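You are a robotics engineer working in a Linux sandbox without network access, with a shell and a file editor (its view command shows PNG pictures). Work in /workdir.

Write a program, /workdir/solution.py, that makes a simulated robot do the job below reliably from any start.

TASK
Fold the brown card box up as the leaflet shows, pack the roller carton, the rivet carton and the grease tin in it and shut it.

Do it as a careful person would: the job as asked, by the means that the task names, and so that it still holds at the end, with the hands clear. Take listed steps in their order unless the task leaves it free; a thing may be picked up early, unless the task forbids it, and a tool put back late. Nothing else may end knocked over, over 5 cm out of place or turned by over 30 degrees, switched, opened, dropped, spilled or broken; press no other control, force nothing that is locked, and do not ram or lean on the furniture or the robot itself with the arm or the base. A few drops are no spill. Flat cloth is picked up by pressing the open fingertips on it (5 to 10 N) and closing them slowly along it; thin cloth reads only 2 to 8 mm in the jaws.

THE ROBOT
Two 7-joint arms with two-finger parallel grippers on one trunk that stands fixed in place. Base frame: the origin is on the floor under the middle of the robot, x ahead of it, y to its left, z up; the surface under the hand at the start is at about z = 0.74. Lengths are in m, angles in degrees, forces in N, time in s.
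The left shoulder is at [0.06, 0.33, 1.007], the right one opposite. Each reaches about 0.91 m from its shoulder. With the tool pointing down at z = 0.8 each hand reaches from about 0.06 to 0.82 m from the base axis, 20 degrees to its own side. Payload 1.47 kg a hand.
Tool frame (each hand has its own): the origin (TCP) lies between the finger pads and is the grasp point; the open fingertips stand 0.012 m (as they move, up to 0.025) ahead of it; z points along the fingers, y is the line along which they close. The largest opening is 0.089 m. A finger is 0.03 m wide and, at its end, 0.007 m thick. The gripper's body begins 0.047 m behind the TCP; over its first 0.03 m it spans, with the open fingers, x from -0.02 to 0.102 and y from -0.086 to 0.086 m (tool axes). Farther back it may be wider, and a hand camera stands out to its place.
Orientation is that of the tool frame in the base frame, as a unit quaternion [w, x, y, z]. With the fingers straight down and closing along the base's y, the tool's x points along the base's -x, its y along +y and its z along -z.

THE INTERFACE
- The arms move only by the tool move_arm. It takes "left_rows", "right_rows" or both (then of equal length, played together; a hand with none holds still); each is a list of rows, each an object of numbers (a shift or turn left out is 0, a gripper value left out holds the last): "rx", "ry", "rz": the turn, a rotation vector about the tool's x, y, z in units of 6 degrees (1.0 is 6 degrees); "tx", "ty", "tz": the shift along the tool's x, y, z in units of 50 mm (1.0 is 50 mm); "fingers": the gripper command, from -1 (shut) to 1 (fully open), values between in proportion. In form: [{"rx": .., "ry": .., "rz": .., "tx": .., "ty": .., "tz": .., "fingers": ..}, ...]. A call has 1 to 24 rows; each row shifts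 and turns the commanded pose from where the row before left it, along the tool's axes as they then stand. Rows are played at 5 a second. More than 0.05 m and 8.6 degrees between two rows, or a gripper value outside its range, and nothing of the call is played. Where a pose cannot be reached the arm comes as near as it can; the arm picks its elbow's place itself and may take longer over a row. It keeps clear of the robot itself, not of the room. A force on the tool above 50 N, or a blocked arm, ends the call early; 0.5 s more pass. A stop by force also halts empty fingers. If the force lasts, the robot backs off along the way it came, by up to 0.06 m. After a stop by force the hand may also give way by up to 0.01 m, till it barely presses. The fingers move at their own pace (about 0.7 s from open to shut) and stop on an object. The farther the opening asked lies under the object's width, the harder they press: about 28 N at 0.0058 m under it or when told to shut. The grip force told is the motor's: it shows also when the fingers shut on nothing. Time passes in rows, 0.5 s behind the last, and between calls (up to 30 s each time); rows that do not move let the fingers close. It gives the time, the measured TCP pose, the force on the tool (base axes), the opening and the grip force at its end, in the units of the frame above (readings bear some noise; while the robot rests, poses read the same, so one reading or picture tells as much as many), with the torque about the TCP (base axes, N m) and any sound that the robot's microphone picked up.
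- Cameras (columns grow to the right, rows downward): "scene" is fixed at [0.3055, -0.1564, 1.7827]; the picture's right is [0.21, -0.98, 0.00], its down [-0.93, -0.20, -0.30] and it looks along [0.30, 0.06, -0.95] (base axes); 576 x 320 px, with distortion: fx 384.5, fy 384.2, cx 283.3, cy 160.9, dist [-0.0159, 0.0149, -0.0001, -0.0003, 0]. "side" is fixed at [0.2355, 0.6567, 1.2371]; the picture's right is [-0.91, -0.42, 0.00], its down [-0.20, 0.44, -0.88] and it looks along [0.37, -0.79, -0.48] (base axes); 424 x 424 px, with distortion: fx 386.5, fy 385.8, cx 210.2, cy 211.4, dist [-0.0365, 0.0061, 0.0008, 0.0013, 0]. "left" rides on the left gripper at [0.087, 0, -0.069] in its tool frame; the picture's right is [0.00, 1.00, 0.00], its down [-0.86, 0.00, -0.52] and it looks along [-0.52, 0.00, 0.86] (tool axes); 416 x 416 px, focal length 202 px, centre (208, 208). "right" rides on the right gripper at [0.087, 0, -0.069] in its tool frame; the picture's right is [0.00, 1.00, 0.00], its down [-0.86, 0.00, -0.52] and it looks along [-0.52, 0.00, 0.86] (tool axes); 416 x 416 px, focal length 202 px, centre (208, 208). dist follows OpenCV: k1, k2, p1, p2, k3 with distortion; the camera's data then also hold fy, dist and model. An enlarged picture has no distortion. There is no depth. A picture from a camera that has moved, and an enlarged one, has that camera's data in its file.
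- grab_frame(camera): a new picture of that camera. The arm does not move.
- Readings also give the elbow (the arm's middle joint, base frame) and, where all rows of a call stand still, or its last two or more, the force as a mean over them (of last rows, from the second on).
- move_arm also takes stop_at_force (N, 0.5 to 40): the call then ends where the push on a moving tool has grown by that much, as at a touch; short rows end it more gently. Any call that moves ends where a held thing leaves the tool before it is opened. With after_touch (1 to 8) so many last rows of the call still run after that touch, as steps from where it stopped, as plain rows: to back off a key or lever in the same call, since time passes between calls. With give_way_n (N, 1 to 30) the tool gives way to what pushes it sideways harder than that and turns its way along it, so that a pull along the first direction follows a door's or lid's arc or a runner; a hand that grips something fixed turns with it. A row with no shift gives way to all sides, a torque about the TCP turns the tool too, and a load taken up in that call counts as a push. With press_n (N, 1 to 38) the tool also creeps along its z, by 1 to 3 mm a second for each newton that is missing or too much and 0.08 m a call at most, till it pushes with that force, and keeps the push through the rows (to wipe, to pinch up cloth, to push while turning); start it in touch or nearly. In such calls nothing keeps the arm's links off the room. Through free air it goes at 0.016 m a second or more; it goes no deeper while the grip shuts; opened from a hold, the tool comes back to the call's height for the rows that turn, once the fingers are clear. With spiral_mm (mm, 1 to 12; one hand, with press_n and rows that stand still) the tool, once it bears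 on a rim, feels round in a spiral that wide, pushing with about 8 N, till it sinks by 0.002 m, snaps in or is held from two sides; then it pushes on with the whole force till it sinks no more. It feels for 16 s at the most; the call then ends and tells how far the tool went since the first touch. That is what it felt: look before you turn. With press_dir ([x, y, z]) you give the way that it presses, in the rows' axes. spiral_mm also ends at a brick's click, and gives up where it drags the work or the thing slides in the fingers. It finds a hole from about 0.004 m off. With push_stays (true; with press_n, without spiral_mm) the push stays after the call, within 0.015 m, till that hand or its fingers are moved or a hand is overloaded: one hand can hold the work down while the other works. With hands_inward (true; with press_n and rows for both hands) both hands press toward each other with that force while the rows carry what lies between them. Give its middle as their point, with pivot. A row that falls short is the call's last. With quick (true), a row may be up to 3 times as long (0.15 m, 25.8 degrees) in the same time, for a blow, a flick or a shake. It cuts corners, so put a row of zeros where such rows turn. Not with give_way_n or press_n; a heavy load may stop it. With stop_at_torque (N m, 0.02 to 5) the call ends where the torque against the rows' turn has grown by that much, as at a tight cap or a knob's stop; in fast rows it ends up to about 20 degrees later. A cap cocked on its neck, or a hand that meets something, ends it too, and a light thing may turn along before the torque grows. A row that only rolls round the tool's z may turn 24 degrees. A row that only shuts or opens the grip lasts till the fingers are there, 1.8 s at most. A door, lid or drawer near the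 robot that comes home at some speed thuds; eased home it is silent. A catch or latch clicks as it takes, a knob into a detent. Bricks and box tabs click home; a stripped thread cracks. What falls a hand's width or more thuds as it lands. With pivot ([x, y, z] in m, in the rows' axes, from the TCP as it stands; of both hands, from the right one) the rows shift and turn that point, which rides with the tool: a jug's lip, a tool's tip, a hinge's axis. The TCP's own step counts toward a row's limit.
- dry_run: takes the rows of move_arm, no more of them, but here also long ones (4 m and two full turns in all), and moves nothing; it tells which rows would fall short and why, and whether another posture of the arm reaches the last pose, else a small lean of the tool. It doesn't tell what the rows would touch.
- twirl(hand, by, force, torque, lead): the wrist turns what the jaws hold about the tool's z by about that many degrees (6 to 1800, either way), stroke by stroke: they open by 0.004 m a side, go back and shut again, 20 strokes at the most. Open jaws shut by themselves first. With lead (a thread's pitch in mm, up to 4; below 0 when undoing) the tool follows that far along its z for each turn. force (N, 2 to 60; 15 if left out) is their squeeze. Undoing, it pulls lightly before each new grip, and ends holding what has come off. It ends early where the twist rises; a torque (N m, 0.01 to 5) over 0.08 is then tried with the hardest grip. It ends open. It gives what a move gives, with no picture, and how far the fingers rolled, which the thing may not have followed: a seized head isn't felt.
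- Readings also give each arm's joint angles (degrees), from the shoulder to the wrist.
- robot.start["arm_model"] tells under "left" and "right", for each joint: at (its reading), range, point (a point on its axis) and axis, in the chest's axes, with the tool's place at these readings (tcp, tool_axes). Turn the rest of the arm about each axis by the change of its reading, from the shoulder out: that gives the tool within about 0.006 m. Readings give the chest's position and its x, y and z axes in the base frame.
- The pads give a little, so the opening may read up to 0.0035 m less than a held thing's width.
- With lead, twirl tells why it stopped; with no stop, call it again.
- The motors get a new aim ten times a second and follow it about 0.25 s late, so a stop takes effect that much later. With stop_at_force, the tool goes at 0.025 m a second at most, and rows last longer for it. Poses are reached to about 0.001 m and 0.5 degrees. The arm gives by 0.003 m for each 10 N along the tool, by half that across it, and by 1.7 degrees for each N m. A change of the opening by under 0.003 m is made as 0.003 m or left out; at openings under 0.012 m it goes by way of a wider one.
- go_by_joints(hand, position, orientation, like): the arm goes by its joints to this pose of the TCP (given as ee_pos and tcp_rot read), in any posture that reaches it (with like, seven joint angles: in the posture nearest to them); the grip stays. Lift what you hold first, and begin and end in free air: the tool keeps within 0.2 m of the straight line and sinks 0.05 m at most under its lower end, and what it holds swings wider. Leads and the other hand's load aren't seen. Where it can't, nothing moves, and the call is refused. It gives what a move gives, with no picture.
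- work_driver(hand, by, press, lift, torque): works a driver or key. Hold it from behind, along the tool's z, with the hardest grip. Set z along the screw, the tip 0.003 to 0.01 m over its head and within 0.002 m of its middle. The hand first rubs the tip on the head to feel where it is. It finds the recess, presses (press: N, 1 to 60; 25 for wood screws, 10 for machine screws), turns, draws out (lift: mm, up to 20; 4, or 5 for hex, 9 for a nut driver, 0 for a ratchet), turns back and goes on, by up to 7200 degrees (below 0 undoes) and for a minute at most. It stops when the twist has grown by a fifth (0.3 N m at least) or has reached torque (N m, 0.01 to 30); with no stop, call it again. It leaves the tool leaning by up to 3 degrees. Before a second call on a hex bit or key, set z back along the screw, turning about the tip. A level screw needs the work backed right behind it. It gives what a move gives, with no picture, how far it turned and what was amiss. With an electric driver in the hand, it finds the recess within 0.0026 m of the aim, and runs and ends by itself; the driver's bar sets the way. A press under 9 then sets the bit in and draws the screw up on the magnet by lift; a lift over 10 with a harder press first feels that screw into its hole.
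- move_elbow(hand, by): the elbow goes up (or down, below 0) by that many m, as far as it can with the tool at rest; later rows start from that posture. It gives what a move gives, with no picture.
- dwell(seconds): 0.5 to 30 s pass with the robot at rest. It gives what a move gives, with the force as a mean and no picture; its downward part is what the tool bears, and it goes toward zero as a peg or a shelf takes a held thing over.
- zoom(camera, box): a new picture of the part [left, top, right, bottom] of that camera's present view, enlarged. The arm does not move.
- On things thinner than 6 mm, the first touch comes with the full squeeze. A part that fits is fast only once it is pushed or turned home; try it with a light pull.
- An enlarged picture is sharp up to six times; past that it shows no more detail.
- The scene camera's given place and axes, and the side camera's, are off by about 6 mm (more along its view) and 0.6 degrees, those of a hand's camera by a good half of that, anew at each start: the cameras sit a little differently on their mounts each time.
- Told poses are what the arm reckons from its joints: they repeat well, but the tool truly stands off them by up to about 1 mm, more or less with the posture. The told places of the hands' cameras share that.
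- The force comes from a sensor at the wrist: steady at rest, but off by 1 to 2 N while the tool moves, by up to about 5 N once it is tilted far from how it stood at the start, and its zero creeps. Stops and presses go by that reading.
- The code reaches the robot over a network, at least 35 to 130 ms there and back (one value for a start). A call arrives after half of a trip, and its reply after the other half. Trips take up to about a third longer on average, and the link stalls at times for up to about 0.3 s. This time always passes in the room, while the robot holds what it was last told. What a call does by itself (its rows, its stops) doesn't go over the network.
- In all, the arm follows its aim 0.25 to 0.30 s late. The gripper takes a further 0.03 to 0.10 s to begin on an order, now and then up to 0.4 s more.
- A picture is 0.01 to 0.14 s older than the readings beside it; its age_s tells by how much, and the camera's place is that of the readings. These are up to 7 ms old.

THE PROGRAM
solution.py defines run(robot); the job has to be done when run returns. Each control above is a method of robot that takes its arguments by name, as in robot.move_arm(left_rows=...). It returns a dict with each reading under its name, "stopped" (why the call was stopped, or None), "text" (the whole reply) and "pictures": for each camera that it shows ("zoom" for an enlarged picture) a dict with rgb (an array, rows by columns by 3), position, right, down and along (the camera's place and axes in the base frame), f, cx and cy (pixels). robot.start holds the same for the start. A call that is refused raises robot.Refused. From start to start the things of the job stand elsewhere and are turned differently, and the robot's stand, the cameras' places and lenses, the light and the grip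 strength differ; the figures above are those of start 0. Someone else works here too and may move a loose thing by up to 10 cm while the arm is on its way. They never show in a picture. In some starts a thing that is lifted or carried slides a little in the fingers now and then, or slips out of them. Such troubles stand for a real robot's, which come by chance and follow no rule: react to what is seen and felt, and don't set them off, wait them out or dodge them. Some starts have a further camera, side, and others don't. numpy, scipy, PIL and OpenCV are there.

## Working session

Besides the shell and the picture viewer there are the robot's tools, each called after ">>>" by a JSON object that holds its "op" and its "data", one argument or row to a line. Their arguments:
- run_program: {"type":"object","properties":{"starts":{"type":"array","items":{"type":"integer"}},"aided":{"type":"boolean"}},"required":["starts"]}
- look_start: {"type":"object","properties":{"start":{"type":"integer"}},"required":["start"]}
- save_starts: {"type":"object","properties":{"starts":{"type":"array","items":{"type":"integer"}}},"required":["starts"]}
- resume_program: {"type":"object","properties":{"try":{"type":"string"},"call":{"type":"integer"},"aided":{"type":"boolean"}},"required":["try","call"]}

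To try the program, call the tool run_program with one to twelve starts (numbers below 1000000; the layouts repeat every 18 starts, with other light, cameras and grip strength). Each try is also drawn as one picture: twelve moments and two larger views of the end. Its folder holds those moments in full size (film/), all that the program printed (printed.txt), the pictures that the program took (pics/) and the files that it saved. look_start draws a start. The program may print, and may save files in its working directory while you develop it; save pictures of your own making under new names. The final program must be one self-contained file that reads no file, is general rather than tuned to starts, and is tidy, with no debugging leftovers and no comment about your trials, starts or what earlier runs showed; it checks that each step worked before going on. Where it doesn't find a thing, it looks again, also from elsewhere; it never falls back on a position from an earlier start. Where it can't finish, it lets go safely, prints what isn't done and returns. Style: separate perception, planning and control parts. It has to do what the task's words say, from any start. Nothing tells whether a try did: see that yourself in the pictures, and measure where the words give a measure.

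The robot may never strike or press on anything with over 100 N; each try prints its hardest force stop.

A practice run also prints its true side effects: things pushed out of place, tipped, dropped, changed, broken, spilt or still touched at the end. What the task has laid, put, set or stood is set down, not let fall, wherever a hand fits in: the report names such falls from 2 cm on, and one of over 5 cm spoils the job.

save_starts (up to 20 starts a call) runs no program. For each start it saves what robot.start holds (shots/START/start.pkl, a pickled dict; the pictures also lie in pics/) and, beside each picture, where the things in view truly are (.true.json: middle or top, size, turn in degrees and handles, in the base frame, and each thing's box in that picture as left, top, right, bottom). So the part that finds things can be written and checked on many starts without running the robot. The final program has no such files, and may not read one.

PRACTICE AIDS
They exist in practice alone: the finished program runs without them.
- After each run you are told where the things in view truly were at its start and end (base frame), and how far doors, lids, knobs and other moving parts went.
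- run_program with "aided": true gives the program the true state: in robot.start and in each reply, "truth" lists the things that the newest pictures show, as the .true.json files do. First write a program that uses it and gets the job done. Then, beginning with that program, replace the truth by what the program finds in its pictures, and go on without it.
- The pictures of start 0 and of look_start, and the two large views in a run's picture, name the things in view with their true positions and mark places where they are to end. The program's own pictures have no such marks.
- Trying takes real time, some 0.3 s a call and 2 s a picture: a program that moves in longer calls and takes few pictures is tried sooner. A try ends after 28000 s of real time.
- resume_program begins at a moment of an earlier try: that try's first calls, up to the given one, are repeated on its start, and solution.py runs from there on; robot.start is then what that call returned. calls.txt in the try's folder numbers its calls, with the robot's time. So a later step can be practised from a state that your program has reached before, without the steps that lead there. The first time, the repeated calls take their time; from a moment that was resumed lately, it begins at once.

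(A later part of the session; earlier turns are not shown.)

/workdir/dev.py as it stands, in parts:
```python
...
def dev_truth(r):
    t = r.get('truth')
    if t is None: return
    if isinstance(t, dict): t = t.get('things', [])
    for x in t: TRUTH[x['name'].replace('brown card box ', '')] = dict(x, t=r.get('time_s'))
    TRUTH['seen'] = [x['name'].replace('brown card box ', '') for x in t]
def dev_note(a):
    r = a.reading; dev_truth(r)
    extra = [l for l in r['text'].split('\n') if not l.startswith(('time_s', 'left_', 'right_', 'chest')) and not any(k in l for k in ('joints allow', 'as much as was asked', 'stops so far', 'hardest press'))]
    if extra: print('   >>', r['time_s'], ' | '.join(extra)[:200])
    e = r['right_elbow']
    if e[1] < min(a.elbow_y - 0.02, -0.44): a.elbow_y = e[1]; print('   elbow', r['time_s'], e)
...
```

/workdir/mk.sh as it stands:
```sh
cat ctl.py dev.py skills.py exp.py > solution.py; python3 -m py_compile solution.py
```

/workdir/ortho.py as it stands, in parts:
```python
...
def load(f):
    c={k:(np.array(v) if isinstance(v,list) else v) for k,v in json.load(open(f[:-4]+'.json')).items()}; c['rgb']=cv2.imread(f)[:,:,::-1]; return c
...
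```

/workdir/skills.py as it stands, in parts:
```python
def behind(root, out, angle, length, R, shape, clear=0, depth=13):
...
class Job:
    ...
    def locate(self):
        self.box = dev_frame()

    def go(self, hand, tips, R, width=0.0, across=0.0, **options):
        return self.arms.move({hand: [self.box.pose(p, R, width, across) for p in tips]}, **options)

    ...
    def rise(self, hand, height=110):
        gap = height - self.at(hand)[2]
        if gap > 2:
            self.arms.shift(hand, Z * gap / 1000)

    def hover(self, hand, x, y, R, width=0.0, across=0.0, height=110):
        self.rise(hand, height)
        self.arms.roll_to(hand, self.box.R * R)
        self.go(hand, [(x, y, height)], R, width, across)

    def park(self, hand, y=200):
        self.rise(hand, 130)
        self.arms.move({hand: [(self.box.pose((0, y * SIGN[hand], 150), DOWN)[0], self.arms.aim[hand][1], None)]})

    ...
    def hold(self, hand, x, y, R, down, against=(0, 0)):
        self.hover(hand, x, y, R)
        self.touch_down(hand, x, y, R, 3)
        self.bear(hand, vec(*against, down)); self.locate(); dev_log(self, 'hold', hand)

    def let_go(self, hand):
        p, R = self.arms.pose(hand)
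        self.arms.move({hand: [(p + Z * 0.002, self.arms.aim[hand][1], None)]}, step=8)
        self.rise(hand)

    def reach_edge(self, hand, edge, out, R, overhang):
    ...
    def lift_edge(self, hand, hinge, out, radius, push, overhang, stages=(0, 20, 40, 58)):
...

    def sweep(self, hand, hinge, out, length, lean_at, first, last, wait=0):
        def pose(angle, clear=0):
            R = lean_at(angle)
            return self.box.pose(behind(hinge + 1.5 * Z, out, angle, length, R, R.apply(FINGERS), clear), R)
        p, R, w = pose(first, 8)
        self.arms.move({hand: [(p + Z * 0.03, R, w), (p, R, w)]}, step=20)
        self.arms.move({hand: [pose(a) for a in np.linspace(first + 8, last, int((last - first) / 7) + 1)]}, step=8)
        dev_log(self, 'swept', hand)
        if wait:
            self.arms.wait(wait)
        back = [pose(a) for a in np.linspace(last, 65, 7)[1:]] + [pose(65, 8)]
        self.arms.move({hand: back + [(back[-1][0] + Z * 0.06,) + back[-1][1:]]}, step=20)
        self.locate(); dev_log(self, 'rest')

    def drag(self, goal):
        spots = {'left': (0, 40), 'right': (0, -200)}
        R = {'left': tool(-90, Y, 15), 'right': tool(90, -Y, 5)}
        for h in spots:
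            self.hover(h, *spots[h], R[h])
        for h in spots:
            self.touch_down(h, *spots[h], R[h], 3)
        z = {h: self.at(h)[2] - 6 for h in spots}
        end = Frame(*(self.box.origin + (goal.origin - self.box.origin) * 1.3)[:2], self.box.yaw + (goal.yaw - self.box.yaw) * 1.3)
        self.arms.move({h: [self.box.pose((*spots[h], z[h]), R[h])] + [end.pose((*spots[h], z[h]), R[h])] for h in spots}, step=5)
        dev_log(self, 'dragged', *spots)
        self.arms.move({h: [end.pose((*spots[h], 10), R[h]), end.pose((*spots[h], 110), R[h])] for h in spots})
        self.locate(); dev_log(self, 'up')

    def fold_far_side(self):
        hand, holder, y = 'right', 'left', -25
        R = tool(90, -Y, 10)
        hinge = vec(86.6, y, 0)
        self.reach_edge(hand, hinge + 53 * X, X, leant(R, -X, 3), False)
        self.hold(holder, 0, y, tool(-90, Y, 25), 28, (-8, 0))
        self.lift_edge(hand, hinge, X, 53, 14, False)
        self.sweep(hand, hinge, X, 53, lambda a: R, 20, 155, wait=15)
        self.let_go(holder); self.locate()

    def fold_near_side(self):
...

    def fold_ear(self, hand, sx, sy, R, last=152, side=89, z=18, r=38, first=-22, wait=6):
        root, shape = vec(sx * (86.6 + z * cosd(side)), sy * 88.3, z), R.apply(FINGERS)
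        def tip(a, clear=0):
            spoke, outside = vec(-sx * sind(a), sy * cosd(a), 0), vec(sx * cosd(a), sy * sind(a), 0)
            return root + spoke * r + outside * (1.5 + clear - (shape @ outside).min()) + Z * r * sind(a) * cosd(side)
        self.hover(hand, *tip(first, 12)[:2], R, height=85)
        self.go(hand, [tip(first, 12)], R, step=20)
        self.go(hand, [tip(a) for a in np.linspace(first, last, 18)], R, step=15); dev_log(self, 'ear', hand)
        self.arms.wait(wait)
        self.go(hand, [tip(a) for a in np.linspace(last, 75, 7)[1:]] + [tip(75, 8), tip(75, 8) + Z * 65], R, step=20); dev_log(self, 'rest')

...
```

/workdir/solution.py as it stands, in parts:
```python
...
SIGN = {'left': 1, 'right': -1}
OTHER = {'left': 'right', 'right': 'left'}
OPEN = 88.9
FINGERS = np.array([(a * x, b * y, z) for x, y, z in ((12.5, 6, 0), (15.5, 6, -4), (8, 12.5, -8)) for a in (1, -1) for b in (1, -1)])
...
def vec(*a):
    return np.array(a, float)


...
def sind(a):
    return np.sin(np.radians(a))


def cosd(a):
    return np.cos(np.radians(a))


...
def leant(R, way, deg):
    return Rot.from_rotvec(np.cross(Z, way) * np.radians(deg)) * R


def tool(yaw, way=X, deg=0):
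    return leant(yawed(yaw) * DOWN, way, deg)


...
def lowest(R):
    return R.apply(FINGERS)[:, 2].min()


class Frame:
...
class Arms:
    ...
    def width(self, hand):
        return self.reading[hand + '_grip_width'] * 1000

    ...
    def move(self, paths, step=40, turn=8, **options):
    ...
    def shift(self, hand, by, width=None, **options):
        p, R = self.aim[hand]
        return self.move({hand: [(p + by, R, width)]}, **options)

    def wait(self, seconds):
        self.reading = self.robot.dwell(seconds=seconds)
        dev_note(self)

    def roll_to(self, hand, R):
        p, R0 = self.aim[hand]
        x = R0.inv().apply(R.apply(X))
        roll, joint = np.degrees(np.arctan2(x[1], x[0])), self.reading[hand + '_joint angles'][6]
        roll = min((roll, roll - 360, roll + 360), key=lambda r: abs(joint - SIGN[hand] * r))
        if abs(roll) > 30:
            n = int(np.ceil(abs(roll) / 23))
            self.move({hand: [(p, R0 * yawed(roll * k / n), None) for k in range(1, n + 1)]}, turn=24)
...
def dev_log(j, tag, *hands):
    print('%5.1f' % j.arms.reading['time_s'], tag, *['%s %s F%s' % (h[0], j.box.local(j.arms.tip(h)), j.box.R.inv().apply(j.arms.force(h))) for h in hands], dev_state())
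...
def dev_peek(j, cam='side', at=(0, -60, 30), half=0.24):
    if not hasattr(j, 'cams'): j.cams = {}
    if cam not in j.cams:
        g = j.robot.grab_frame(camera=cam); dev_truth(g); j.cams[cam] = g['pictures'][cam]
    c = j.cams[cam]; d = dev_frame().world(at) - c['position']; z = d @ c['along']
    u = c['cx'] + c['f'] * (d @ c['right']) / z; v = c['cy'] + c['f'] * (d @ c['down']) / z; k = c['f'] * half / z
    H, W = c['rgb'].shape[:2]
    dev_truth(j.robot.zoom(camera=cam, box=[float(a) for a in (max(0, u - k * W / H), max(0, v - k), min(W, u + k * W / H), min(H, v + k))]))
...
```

View /workdir/v/m.png

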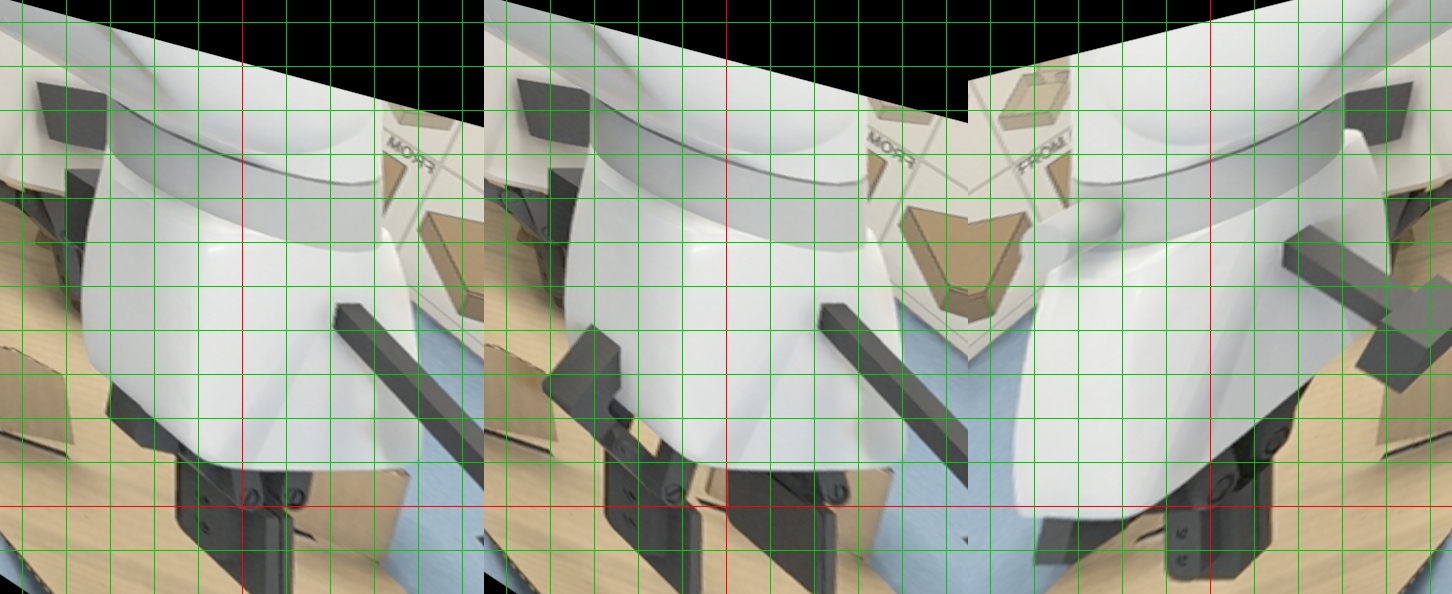

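```bash
cd /workdir
python3 - <<'E'
s=open('skills.py').read()
a=s.index("    def sweep("); b=s.index("    def drag(")
s=s[:a]+'''    def sweep(self, hand, hinge, out, length, lean_at, first, last, wait=0, exact=False):
        def pose(angle, clear=0):
            R = lean_at(angle)
            return self.box.pose(behind(hinge + 1.5 * Z, out, angle, length, R, R.apply(FINGERS), clear), R)
        p, R, w = pose(first, 8)
        self.arms.move({hand: [(p + Z * 0.03, R, w), (p, R, w)]}, step=20)
        self.arms.move({hand: [pose(a) for a in np.linspace(first + 8, last, int((last - first) / 7) + 1)]}, step=8)
        dev_log(self, 'swept', hand)
        for _ in range(3 * exact):
            self.arms.wait(2)
            self.arms.shift(hand, 0.9 * (pose(last)[0] - self.arms.pose(hand)[0])); dev_log(self, ' more', hand)
        if wait:
            self.arms.wait(wait); dev_log(self, ' held', hand)
        end = min(65, last * 0.4)
        back = [pose(a) for a in np.linspace(last, end, 7)[1:]] + [pose(end, 8)]
        self.arms.move({hand: back + [(back[-1][0] + Z * 0.06,) + back[-1][1:]]}, step=20)
        self.locate(); dev_log(self, 'rest')

'''+s[b:]
s=s.replace("20, 155, wait=15","20, 154, wait=7, exact=True")
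a=s.index("    def fold_ear(")
s=s[:a]+'''    def fold_ear(self, hand, sx, sy, R0, last=153, r=44, first=-24, wait=6):
        def pose(a, clear=0, up=0):
            spoke, outside = vec(-sx * sind(a), sy * cosd(a), 0), vec(sx * cosd(a), sy * sind(a), 0)
            R = leant(R0, outside, 13)
            shape = R.apply(FINGERS)
            touch = shape[np.argmin(shape @ outside)]
            return self.box.pose(vec(sx * 86.6, sy * 88.3, 7 + up - lowest(R)) + spoke * r + outside * (1.5 + clear) - touch * [1, 1, 0], R)
        self.rise(hand, 85); self.arms.roll_to(hand, pose(first)[1])
        self.arms.move({hand: [pose(first, 12, 75)]})
        self.arms.move({hand: [pose(first, 12)]}, step=20)
        self.arms.move({hand: [pose(a) for a in np.linspace(first, last, 20)]}, step=15); dev_log(self, 'ear', hand)
        self.arms.wait(wait)
        self.arms.move({hand: [pose(a) for a in np.linspace(last, 80, 7)[1:]] + [pose(80, 6), pose(80, 6, 75)]}, step=20); dev_log(self, 'rest')

    def square_side(self, hand, sx, y, R):
        self.hover(hand, sx * 120, y, R, height=85)
        self.go(hand, [(sx * 120, y, 35)], R, step=20)
        self.go(hand, [(sx * 99.8, y, 35)], R, step=6); dev_log(self, 'square', hand)
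        self.go(hand, [(sx * 112, y, 35), (sx * 112, y, 85)], R, step=15); dev_log(self, 'rest')

    def fold_ears(self, hand):
        sy, holder = SIGN[hand], OTHER[hand]
        self.park(hand, 160)
        self.hold(holder, 0, -sy * 45, tool(90 * sy, -Y * sy, 22), 14)
        for sx in (1, -1):
            self.fold_ear(hand, sx, sy, tool(-90 * sy))
        if sy < 0:
            for sx in (-1, 1):
                self.square_side(hand, sx, sy * 50, tool(-90 * sy))
        self.park(hand, 160); self.let_go(holder); self.locate()

    def raise_front(self, x=46):
        hand, holder = 'left', 'right'
        R = tool(0)
        self.park(holder, 130)
        self.reach_edge(hand, vec(x, 203.8, 0), Y, leant(R, -Y, 3), False)
        self.hold(holder, x * 0.4, -40, tool(90, -Y, 25), 28, (0, -8))
        self.lift_edge(hand, vec(x, 148, 0), Y, 56, 14, False)
        self.sweep(hand, vec(0, 149, 3), Y, 50, lambda a: R, 22, 174, wait=8)
        dev_peek(self, at=(0, 90, 30), half=0.13)
        self.let_go(holder)
        self.reach_edge(hand, vec(0, 153, 0), Y, leant(R, -Y, 3), False)
        self.hold(holder, 0, -40, tool(90, -Y, 25), 28, (0, -8))
        self.lift_edge(hand, vec(0, 91.7, 0), Y, 58, 14, False)
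        dev_peek(self, at=(0, 90, 30), half=0.13); dev_log(self, 'raised', hand)

    def roll_front(self):
        hand = 'left'
        finger = FINGERS.copy(); finger[:, 1] = np.maximum(finger[:, 1], 0)
        R = tool(0, Y, 28)
        def pose(wall, clear=0, up=0):
            return self.box.pose(behind(vec(0, 91.7, 1.5), Y, wall, 56, R, R.apply(finger), clear, 15) + Z * up, R, OPEN, OPEN / 2)
        self.rise(hand, 120)
        self.arms.move({hand: [pose(18, 10, 85)]})
        self.arms.move({hand: [pose(18, 10)]}, step=20)
        for part in ((25, 35, 45, 55), (65, 75, 82, 88.5)):
            self.arms.move({hand: [pose(a) for a in part]}, step=6); dev_log(self, 'wall', hand)
        dev_peek(self, at=(0, 70, 50), half=0.13)
        def jaws(lean, width, z):
            return self.box.pose((0, 93.9, z), tool(0, Y, lean), width, width / 2)
        for part in ([(28, w, 42) for w in (80, 70, 60, 52, 46, 42, 42)], [(20, 42, 39), (12, 42, 35)], [(5, 41, 28), (0, 38, 22)], [(0, w, 18) for w in (34, 29, 24, 19, 14)], [(0, 10, 18)] * 3):
            self.arms.move({hand: [jaws(*a) for a in part]}, step=5); dev_log(self, 'jaws%d,%d w%.1f' % (*part[-1][:2], self.arms.width(hand)), hand)
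            dev_peek(self, at=(0, 70, 50), half=0.13)
        self.arms.shift(hand, 0 * Z, 0); dev_log(self, 'pinch w%.1f' % self.arms.width(hand), hand)
        self.arms.shift(hand, 0 * Z, 30); self.rise(hand); dev_peek(self, at=(0, 70, 50), half=0.13); dev_log(self, 'front', hand)
'''
open('skills.py','w').write(s)
E
cat > exp.py <<'E'
def run(robot):
    j=Job(robot)
    j.drag(Frame(0.52, -0.075, 0))
    j.fold_far_side(); j.fold_near_side()
    j.fold_ears('left'); j.fold_ears('right'); j.raise_front(); j.roll_front()
E
sh mk.sh; grep -n "drag" runs/018_start0/solution.py | tail -2
```

```text
307:        dev_log(self, 'dragged', *spots)
333:    j.drag(Frame(0.505,-0.055,0)); dev_peek(j)
```

>>> {"op": "run_program", "data": {
  "starts": [0],
  "aided": true
}}

```text
start 0: the program crashed; ended at 275 s after 123 calls; force stops 0; side effects: none; picture: runs/027_start0/film.png
truly, at the start (base frame, m): brown card box middle [0.591, -0.059, 0.741], turned -176.0 degrees; roller carton middle [0.48, 0.193, 0.75], turned 129.0 degrees; brown card box inside top [0.591, -0.061, 0.743], turned -176.0 degrees; rivet carton middle [0.772, 0.164, 0.748], turned 171.0 degrees; grease tin middle [0.692, -0.465, 0.748], turned -8.0 degrees; brown card box right back ear middle [0.487, -0.185, 0.741], turned to 0.0 degrees (shut 90.0, open 0.0); brown card box right front ear middle [0.469, 0.05, 0.741], turned to -0.0 degrees (shut 90.0, open 0.0); brown card box inner wall middle [0.577, 0.118, 0.741], turned to -0.0 degrees (shut 90.0, open 0.0); brown card box right side middle [0.478, -0.068, 0.741], turned to 0.0 degrees (shut 90.0, open 0.0); brown card box wall top middle [0.58, 0.089, 0.741], turned to -0.0 degrees (shut 90.0, open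 0.0); brown card box front wall middle [0.582, 0.059, 0.741], turned to -0.0 degrees (shut 90.0, open 0.0); brown card box right lid wing middle [0.506, -0.301, 0.741], turned to 0.0 degrees (shut 90.0, open 0.0); brown card box back wall middle [0.599, -0.177, 0.741], turned to -0.0 degrees (shut 90.0, open 0.0); brown card box lid middle [0.608, -0.29, 0.741], turned to 0.0 degrees (shut 90.0, open 0.0); brown card box left front ear middle [0.695, 0.066, 0.741], turned to -0.0 degrees (shut 90.0, open 0.0); brown card box left back ear middle [0.712, -0.168, 0.741], turned to 0.0 degrees (shut 90.0, open 0.0)
truly, at the end (base frame, m): brown card box middle [0.53, -0.078, 0.741], turned -177.0 degrees; roller carton middle [0.48, 0.193, 0.75], turned 129.0 degrees; brown card box inside top [0.531, -0.08, 0.743], turned -177.0 degrees; rivet carton middle [0.772, 0.164, 0.748], turned 171.0 degrees; grease tin middle [0.692, -0.465, 0.748], turned -8.0 degrees; brown card box inner wall middle [0.522, 0.099, 0.742], turned to -0.0 degrees (shut 90.0, open 0.0); brown card box right side middle [0.445, -0.082, 0.768], turned to 91.9 degrees (shut 90.0, open 0.0); brown card box wall top middle [0.524, 0.07, 0.742], turned to -0.0 degrees (shut 90.0, open 0.0); brown card box right back ear middle [0.452, -0.199, 0.768], turned to 3.5 degrees (shut 90.0, open 0.0); brown card box back wall middle [0.536, -0.196, 0.741], turned to 0.0 degrees (shut 90.0, open 0.0); brown card box front wall middle [0.525, 0.04, 0.742], turned to 0.0 degrees (shut 90.0, open 0.0); brown card box left front ear middle [0.587, 0.015, 0.771], turned to 85.8 degrees (shut 90.0, open 0.0); brown card box left side middle [0.62, -0.074, 0.768], turned to 83.7 degrees (shut 90.0, open 0.0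); brown card box right front ear middle [0.47, 0.007, 0.767], turned to 91.0 degrees (shut 90.0, open 0.0); brown card box left back ear middle [0.634, -0.19, 0.767], turned to -17.9 degrees (shut 90.0, open 0.0); brown card box lid middle [0.541, -0.309, 0.741], turned to -0.0 degrees (shut 90.0, open 0.0)
truly, parts that move: brown card box right back ear turns from 90 (shut) to 0 (open) degrees: 0 at the start, -53.6 to 3.5 on the way, 3.5 at the end; brown card box right front ear turns from 90 (shut) to 0 (open) degrees: -0 at the start, -53.6 to 154.6 on the way, 91 at the end; brown card box inner wall turns from 90 (shut) to 0 (open) degrees: -0 at the start, -0 to -0 on the way, -0 at the end; brown card box right side turns from 90 (shut) to 0 (open) degrees: 0 at the start, 0 to 153.3 on the way, 91.9 at the end; brown card box wall top turns from 90 (shut) to 0 (open) degrees: -0 at the start, -0 to -0 on the way, -0 at the end; brown card box front wall turns from 90 (shut) to 0 (open) degrees: -0 at the start, -0 to -0 on the way, 0 at the end; brown card box right lid wing turns from 90 (shut) to 0 (open) degrees: 0 at the start, 0 to 0.2 on the way, 0.1 at the end; brown card box back wall turns from 90 (shut) to 0 (open) degrees: -0 at the start, -0 to 0.2 on the way, 0 at the end
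e-18 nbe-29 fbe-18
   >> 157.8 left hand out of reach, approached as far as the arm can: row 5 (row 5: the arm is stretched; short by 0.005 m and 1.0 degrees)
164.1 ear l [51.1 57.3 12.5] F[-0.3  1.3  0.6] box 529 -78 1 y1 t0 near92 far84 nfe-29 ffe147 nbe-29 fbe-18
173.6 rest box 529 -78 1 y1 t0 near91 far84 nfe-29 ffe86 nbe-29 fbe-18
182.3 ear l [-58.9  57.2  11.4] F[ 0.8 -0.1  0.3] box 529 -79 1 y1 t0 near86 far84 nfe155 ffe86 nbe-29 fbe-18
191.8 rest box 528 -79 1 y1 t0 near86 far84 nfe91 ffe86 nbe-29 fbe-18
   elbow 199.2 [0.292, -0.4708, 1.1279]
205.8 hold l [-3.8 46.6  8.4] F[-0.4  0.7 14.4] box 528 -79 1 y1 t0 near86 far84 nfe91 ffe86 nbe-29 fbe-18
   >> 207.4 right hand out of reach, approached as far as the arm can: row 3 (row 3: joint 6 at its end (1 is at the shoulder); short by 0.04 m and 8.0 degrees)
214.1 ear r [ -2.6 -57.1  50.8] F[ 0.3  1.1 -0.6] box 528 -79 1 y1 t0 near86 far84 nfe91 ffe86 nbe-29 fbe-18
   elbow 223.6 [0.269, -0.4919, 1.144]
223.6 rest box 528 -79 1 y1 t0 near86 far84 nfe91 ffe86 nbe-29 fbe-18
232.0 ear r [-111.9  -53.6   38.6] F[ 0.1  0.9 -0.7] box 530 -78 1 y2 t0 near92 far84 nfe91 ffe86 nbe3 fbe-18
   elbow 241.4 [0.196, -0.5471, 1.1581]
241.4 rest box 531 -78 1 y3 t0 near92 far84 nfe91 ffe86 nbe4
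245.4 square r [-158.9  -51.5   60.8] F[ 0.3  1.  -0.7] box 531 -78 1 y3 t0 near92 far84 nfe91 ffe86 nbe4 fbe-18
247.0 rest box 531 -78 1 y3 t0 near92 far84 nfe91 ffe86 nbe4 fbe-18
251.6 square r [ 39.1 -57.5  81.6] F[0.1 1.2 0. ] box 531 -78 1 y3 t0 near92 far84 nfe91 ffe86 nbe4 fbe-18
253.2 rest box 531 -78 1 y3 t0 near92 far84 nfe91 ffe86 nbe4 fbe-18
Traceback (most recent call last):
  File "solution.py", line 409, in run
    j.fold_ears('left'); j.fold_ears('right'); j.raise_front(); j.roll_front()
                                               ~~~~~~~~~~~~~^^
  File "solution.py", line 376, in raise_front
    self.hold(holder, x * 0.4, -40, tool(90, -Y, 25), 28, (0, -8))
    ~~~~~~~~~^^^^^^^^^^^^^^^^^^^^^^^^^^^^^^^^^^^^^^^^^^^^^^^^^^^^^
  File "solution.py", line 248, in hold
    self.touch_down(hand, x, y, R, 3)
    ~~~~~~~~~~~~~~~^^^^^^^^^^^^^^^^^^
  File "solution.py", line 241, in touch_down
    raise Trouble('felt nothing under the %s hand' % hand)
<run_path>.Trouble: felt nothing under the right hand
```

```bash
cd /workdir; head -42 runs/027_start0/printed.txt | cut -c1-190; python3 - <<'E'
import pickle
s=pickle.load(open('shots/0/start.pkl','rb'))
m=s['arm_model']
for h in m:
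    print(h, m[h] if not isinstance(m[h],dict) else '')
    if isinstance(m[h],dict):
        for k,v in m[h].items():
            if isinstance(v,list) and isinstance(v[0],dict):
                for x in v: print('  ',x)
            else: print('  ',k,v)
E
```

```text
 24.3 dragged l [-85.3  25.3   6.4] F[2.2 1.5 7.6] r [-107.6 -213.8    3.7] F[2.1 0.4 7.9] box 530 -79 1 y1 t0 
 25.8 up box 529 -79 1 y1 t0 
 37.6 hold l [ -0.1 -24.6   8.8] F[-8.9  2.  28.2] box 529 -79 1 y1 t0 
 41.4  pre r [144.  -26.2   2.5] F[13.   2.2  0. ] l [ -0.  -24.7   8.8] F[-9.1  1.9 28.3] box 529 -79 1 y1 t0 
 45.2  lift20 r [140.6 -26.6  20.2] F[13.   2.4 -0.5] l [ -0.1 -24.8   8.7] F[-9.1  1.7 28.3] box 529 -79 1 y1 t0 far20
 49.0  lift40 r [128.  -26.5  38.2] F[11.5  1.   5. ] l [ -0.1 -24.8   8.7] F[-8.9  1.8 28.2] box 529 -79 1 y1 t0 far44
 52.5  lift58 r [112.9 -26.7  49.1] F[8.8 0.1 9.5] l [ -0.1 -24.8   8.7] F[-8.8  1.6 28.1] box 529 -79 1 y1 t0 far65
 54.1 lifted box 529 -79 1 y1 t0 far30
 60.6 swept r [ 62.2 -26.4  29.8] F[6.5 0.5 7.1] box 529 -79 1 y1 t0 far137 ffe-4 fbe-4
 64.1  more r [ 60.4 -26.2  27.7] F[ 6.6 -2.1 13.2] box 529 -79 1 y1 t0 far141 ffe-12 fbe-12
 67.5  more r [ 59.9 -26.   25.8] F[ 9.3 -2.4 13.7] box 529 -79 1 y1 t0 far144 ffe-19 fbe-19
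 71.0  more r [ 58.9 -26.   24.5] F[10.2 -3.5 15.7] box 529 -79 1 y1 t0 far146 ffe-26 fbe-26
 78.6  held r [ 58.3 -25.9  22.1] F[10.5 -3.5 12.8] box 529 -79 1 y1 t0 far150 ffe-40 fbe-40
 82.2 rest box 529 -79 1 y1 t0 far89 ffe-18 fbe-18
101.0 hold l [  1.  -26.4   8.9] F[ 1.   0.8 22.1] box 529 -79 1 y1 t0 far89 ffe-18 fbe-18
103.7  pre r [-145.   -22.7  -19.2] F[-5.2  1.9 -0.5] l [  1.1 -26.4   8.9] F[ 1.1  0.7 21.9] box 529 -79 1 y1 t0 far89 ffe-18 fbe-18
107.6  lift20 r [-142.6  -22.8   -3.1] F[-5.3  1.  -3.5] l [  1.2 -26.4   8.9] F[ 1.3  0.5 21.6] box 529 -79 1 y1 t0 near18 far89 ffe-18 fbe-18
111.5  lift40 r [-134.6  -23.2   13.8] F[-6.4  0.1 -1.3] l [  0.5 -26.5   8.9] F[ 1.9  0.3 21.7] box 530 -79 1 y1 t0 near39 far89 ffe-18 fbe-18
114.9  lift58 r [-118.6  -22.8   23.8] F[-4.5  0.8  0.3] l [  0.6 -26.5   8.8] F[ 1.9  0.3 21.7] box 530 -79 1 y1 t0 near60 far89 ffe-18 fbe-18
116.5 lifted box 530 -79 1 y1 t0 near28 far89 ffe-18 fbe-18
123.8 swept r [-62.3 -24.6  25.6] F[-10.4  -1.3  11.6] box 530 -79 1 y1 t0 near143 far89 nfe-15 ffe-18 nbe-15 fbe-18
127.3  more r [-60.  -24.6  23. ] F[-12.7  -2.7  12.9] box 530 -79 1 y1 t0 near148 far89 nfe-31 ffe-18 nbe-31 fbe-18
130.7  more r [-57.8 -24.6  20.5] F[-8.4 -0.5  6.1] box 530 -79 1 y1 t0 near153 far89 nfe-53 ffe-18 nbe-53 fbe-18
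134.2  more r [-57.6 -24.7  20.8] F[-7.2 -0.3  5.4] box 530 -79 1 y1 t0 near153 far89 nfe-54 ffe-18 nbe-54 fbe-18
141.8  held r [-57.4 -24.7  20.9] F[-6.9 -0.1  5.4] box 530 -79 1 y1 t0 near153 far89 nfe-54 ffe-18 nbe-54 fbe-18
144.4 rest box 530 -79 1 y1 t0 near92 far89 nfe-29 ffe-18 nbe-29 fbe-18
147.0 sides box 529 -78 1 y1 t0 near92 far89 nfe-29 ffe-18 nbe-29 fbe-18
156.1 hold r [  0.4 -44.5   8.4] F[ 2.7  2.2 13.7] box 529 -78 1 y1 t0 near92 far89 nfe-29 ffe-18 nbe-29 fbe-18
   >> 157.8 left hand out of reach, approached as far as the arm can: row 5 (row 5: the arm is stretched; short by 0.005 m and 1.0 degrees)
164.1 ear l [51.1 57.3 12.5] F[-0.3  1.3  0.6] box 529 -78 1 y1 t0 near92 far84 nfe-29 ffe147 nbe-29 fbe-18
173.6 rest box 529 -78 1 y1 t0 near91 far84 nfe-29 ffe86 nbe-29 fbe-18
182.3 ear l [-58.9  57.2  11.4] F[ 0.8 -0.1  0.3] box 529 -79 1 y1 t0 near86 far84 nfe155 ffe86 nbe-29 fbe-18
191.8 rest box 528 -79 1 y1 t0 near86 far84 nfe91 ffe86 nbe-29 fbe-18
   elbow 199.2 [0.292, -0.4708, 1.1279]
205.8 hold l [-3.8 46.6  8.4] F[-0.4  0.7 14.4] box 528 -79 1 y1 t0 near86 far84 nfe91 ffe86 nbe-29 fbe-18
   >> 207.4 right hand out of reach, approached as far as the arm can: row 3 (row 3: joint 6 at its end (1 is at the shoulder); short by 0.04 m and 8.0 degrees)
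214.1 ear r [ -2.6 -57.1  50.8] F[ 0.3  1.1 -0.6] box 528 -79 1 y1 t0 near86 far84 nfe91 ffe86 nbe-29 fbe-18
   elbow 223.6 [0.269, -0.4919, 1.144]
223.6 rest box 528 -79 1 y1 t0 near86 far84 nfe91 ffe86 nbe-29 fbe-18
232.0 ear r [-111.9  -53.6   38.6] F[ 0.1  0.9 -0.7] box 530 -78 1 y2 t0 near92 far84 nfe91 ffe86 nbe3 fbe-18
   elbow 241.4 [0.196, -0.5471, 1.1581]
241.4 rest box 531 -78 1 y3 t0 near92 far84 nfe91 ffe86 nbe4
left 
   at [39.9, -12.18, -13.37, 119.97, -2.92, 71.87, -152.17]
   range [[-175.0, 175.0], [-116.0, 118.0], [-175.0, 175.0], [-3.0, 181.0], [-175.0, 175.0], [-95.0, 178.0], [-175.0, 175.0]]
   point [[0.06, 0.33, 0.0], [0.06, 0.33, 0.0], [0.0126, 0.3696, 0.2864], [0.0587, 0.3469, 0.2972], [0.37, 0.1878, 0.2644], [0.37, 0.1878, 0.2644], [0.4373, 0.1524, 0.1674]]
   axis [[0.0, 0.0, -1.0], [0.6414, 0.7672, 0.0], [0.1618, -0.1353, -0.9775], [0.4506, 0.8914, -0.0488], [-0.8414, 0.4423, 0.3106], [0.4652, 0.8852, -0.0003], [-0.0003, 0.0005, 1.0]]
   slides [False, False, False, False, False, False, False]
   tcp [0.4373, 0.1523, 0.0176]
   tool_axes [[-1.0, -0.0018, -0.0003], [-0.0018, 1.0, -0.0005], [0.0003, -0.0005, -1.0]]
right 
   at [82.16, -25.64, -49.13, 120.45, -19.56, 77.62, -139.83]
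   range [[-175.0, 175.0], [-116.0, 118.0], [-175.0, 175.0], [-3.0, 181.0], [-175.0, 175.0], [-95.0, 178.0], [-175.0, 175.0]]
   point [[0.06, -0.33, 0.0], [0.06, -0.33, 0.0], [0.0427, -0.4556, 0.2641], [0.0863, -0.4304, 0.279], [0.3701, -0.2236, 0.2775], [0.3701, -0.2236, 0.2775], [0.4282, -0.1743, 0.1806]]
   axis [[0.0, 0.0, 1.0], [-0.9907, 0.1364, 0.0], [-0.059, -0.4287, 0.9015], [-0.5552, 0.7646, 0.3273], [0.7451, 0.6321, -0.2127], [-0.6469, 0.7626, 0.0001], [0.0012, 0.0012, -1.0]]
   slides [False, False, False, False, False, False, False]
   tcp [0.4284, -0.1742, 0.0308]
   tool_axes [[-1.0, -0.0024, -0.0012], [-0.0024, 1.0, 0.0012], [0.0012, 0.0012, -1.0]]
```

```bash
cd /workdir; python3 - <<'E'
s=open('dev.py').read()
s=s.replace("""    r = a.reading; dev_truth(r)
""","""    r = a.reading; dev_truth(r)
    with open('joints.txt', 'a') as f: print('%6.1f' % r['time_s'], *['%s %s p%s' % (h[0], np.array(r[h + '_joint angles']).round(), (np.array(r[h + '_ee_pos']) * 1000).round()) for h in ('left', 'right')], r['right_elbow'], file=f)
""")
open('dev.py','w').write(s)
E
grep -n " 19[0-9]\.\| 20[0-9]\." runs/027_start0/calls.txt
cat > exp.py <<'E'
def run(robot):
    r = robot.start
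    for h in ('left','right'): print(h, r[h+'_joint angles'], r[h+'_ee_pos'], r[h+'_tcp_rot'], r[h+'_elbow'])
E
sh mk.sh
```

```text
84:84 191.8 s move_arm
85:85 192.9 s move_arm
86:86 194.8 s move_arm
87:87 195.8 s move_arm
88:88 197.1 s move_arm
89:89 197.9 s move_arm
90:90 199.2 s move_arm
91:91 201.2 s move_arm
92:92 202.5 s move_arm
93:93 204.5 s move_arm
94:94 205.8 s move_arm
95:95 207.4 s move_arm
96:96 209.1 s move_arm
```

>>> {"op": "resume_program", "data": {
  "try": "027_start0",
  "call": 94,
  "aided": true
}}

```text
start 0: the program ran to its end; ended at 206 s after 0 calls; force stops 0; side effects: kitbox is still touched; picture: runs/028_start0/film.png
truly, at the start (base frame, m): brown card box middle [0.591, -0.059, 0.741], turned -176.0 degrees; roller carton middle [0.48, 0.193, 0.75], turned 129.0 degrees; brown card box inside top [0.591, -0.061, 0.743], turned -176.0 degrees; rivet carton middle [0.772, 0.164, 0.748], turned 171.0 degrees; grease tin middle [0.692, -0.465, 0.748], turned -8.0 degrees; brown card box right back ear middle [0.487, -0.185, 0.741], turned to 0.0 degrees (shut 90.0, open 0.0); brown card box right front ear middle [0.469, 0.05, 0.741], turned to -0.0 degrees (shut 90.0, open 0.0); brown card box inner wall middle [0.577, 0.118, 0.741], turned to -0.0 degrees (shut 90.0, open 0.0); brown card box right side middle [0.478, -0.068, 0.741], turned to 0.0 degrees (shut 90.0, open 0.0); brown card box wall top middle [0.58, 0.089, 0.741], turned to -0.0 degrees (shut 90.0, open 0.0); brown card box front wall middle [0.582, 0.059, 0.741], turned to -0.0 degrees (shut 90.0, open 0.0); brown card box right lid wing middle [0.506, -0.301, 0.741], turned to 0.0 degrees (shut 90.0, open 0.0); brown card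 box back wall middle [0.599, -0.177, 0.741], turned to -0.0 degrees (shut 90.0, open 0.0); brown card box lid middle [0.608, -0.29, 0.741], turned to 0.0 degrees (shut 90.0, open 0.0); brown card box left front ear middle [0.695, 0.066, 0.741], turned to -0.0 degrees (shut 90.0, open 0.0); brown card box left back ear middle [0.712, -0.168, 0.741], turned to 0.0 degrees (shut 90.0, open 0.0)
truly, at the end (base frame, m): brown card box middle [0.528, -0.079, 0.741], turned -179.0 degrees; roller carton middle [0.48, 0.193, 0.75], turned 129.0 degrees; brown card box inside top [0.528, -0.081, 0.743], turned -179.0 degrees; rivet carton middle [0.772, 0.164, 0.748], turned 171.0 degrees; grease tin middle [0.692, -0.465, 0.748], turned -8.0 degrees; brown card box right front ear middle [0.467, 0.008, 0.77], turned to 91.1 degrees (shut 90.0, open 0.0); brown card box front wall middle [0.526, 0.039, 0.741], turned to 0.0 degrees (shut 90.0, open 0.0); brown card box left front ear middle [0.587, 0.013, 0.771], turned to 85.9 degrees (shut 90.0, open 0.0); brown card box wall top middle [0.525, 0.069, 0.742], turned to -0.0 degrees (shut 90.0, open 0.0); brown card box right side middle [0.44, -0.081, 0.768], turned to 85.8 degrees (shut 90.0, open 0.0); brown card box left side middle [0.618, -0.077, 0.768], turned to 83.7 degrees (shut 90.0, open 0.0); brown card box inner wall middle [0.525, 0.099, 0.742], turned to -0.0 degrees (shut 90.0, open 0.0); brown card box back wall middle [0.53, -0.197, 0.741], turned to 0.0 degrees (shut 90.0, open 0.0); brown card box left back ear middle [0.629, -0.193, 0.767], turned to -17.9 degrees (shut 90.0, open 0.0); brown card box right back ear middle [0.428, -0.195, 0.767], turned to -28.8 degrees (shut 90.0, open 0.0); brown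 card box lid middle [0.533, -0.31, 0.741], turned to -0.0 degrees (shut 90.0, open 0.0)
truly, parts that move: brown card box right back ear turns from 90 (shut) to 0 (open) degrees: 0 at the start, -53.6 to 0.1 on the way, -28.8 at the end; brown card box right front ear turns from 90 (shut) to 0 (open) degrees: -0 at the start, -53.6 to 154.6 on the way, 91.1 at the end; brown card box inner wall turns from 90 (shut) to 0 (open) degrees: -0 at the start, -0 to -0 on the way, -0 at the end; brown card box right side turns from 90 (shut) to 0 (open) degrees: 0 at the start, 0 to 153.3 on the way, 85.8 at the end; brown card box wall top turns from 90 (shut) to 0 (open) degrees: -0 at the start, -0 to -0 on the way, -0 at the end; brown card box front wall turns from 90 (shut) to 0 (open) degrees: -0 at the start, -0 to -0 on the way, 0 at the end; brown card box right lid wing turns from 90 (shut) to 0 (open) degrees: 0 at the start, 0 to 0.2 on the way, 0.1 at the end; brown card box back wall turns from 90 (shut) to 0 (open) degrees: -0 at the start, -0 to 0.2 on the way, 0 at the end
left [2.7, 36.2, 32.0, 115.4, 4.6, 20.5, 114.2] [0.5228, -0.023, 0.7709] [0.15, 0.687, 0.698, -0.135] [0.2668, 0.2919, 1.217]
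right [-42.3, 65.3, 88.5, 86.3, 131.4, -75.4, -49.5] [0.5296, -0.2392, 0.9146] [-0.134, 0.701, -0.687, -0.137] [0.2932, -0.471, 1.1282]
```

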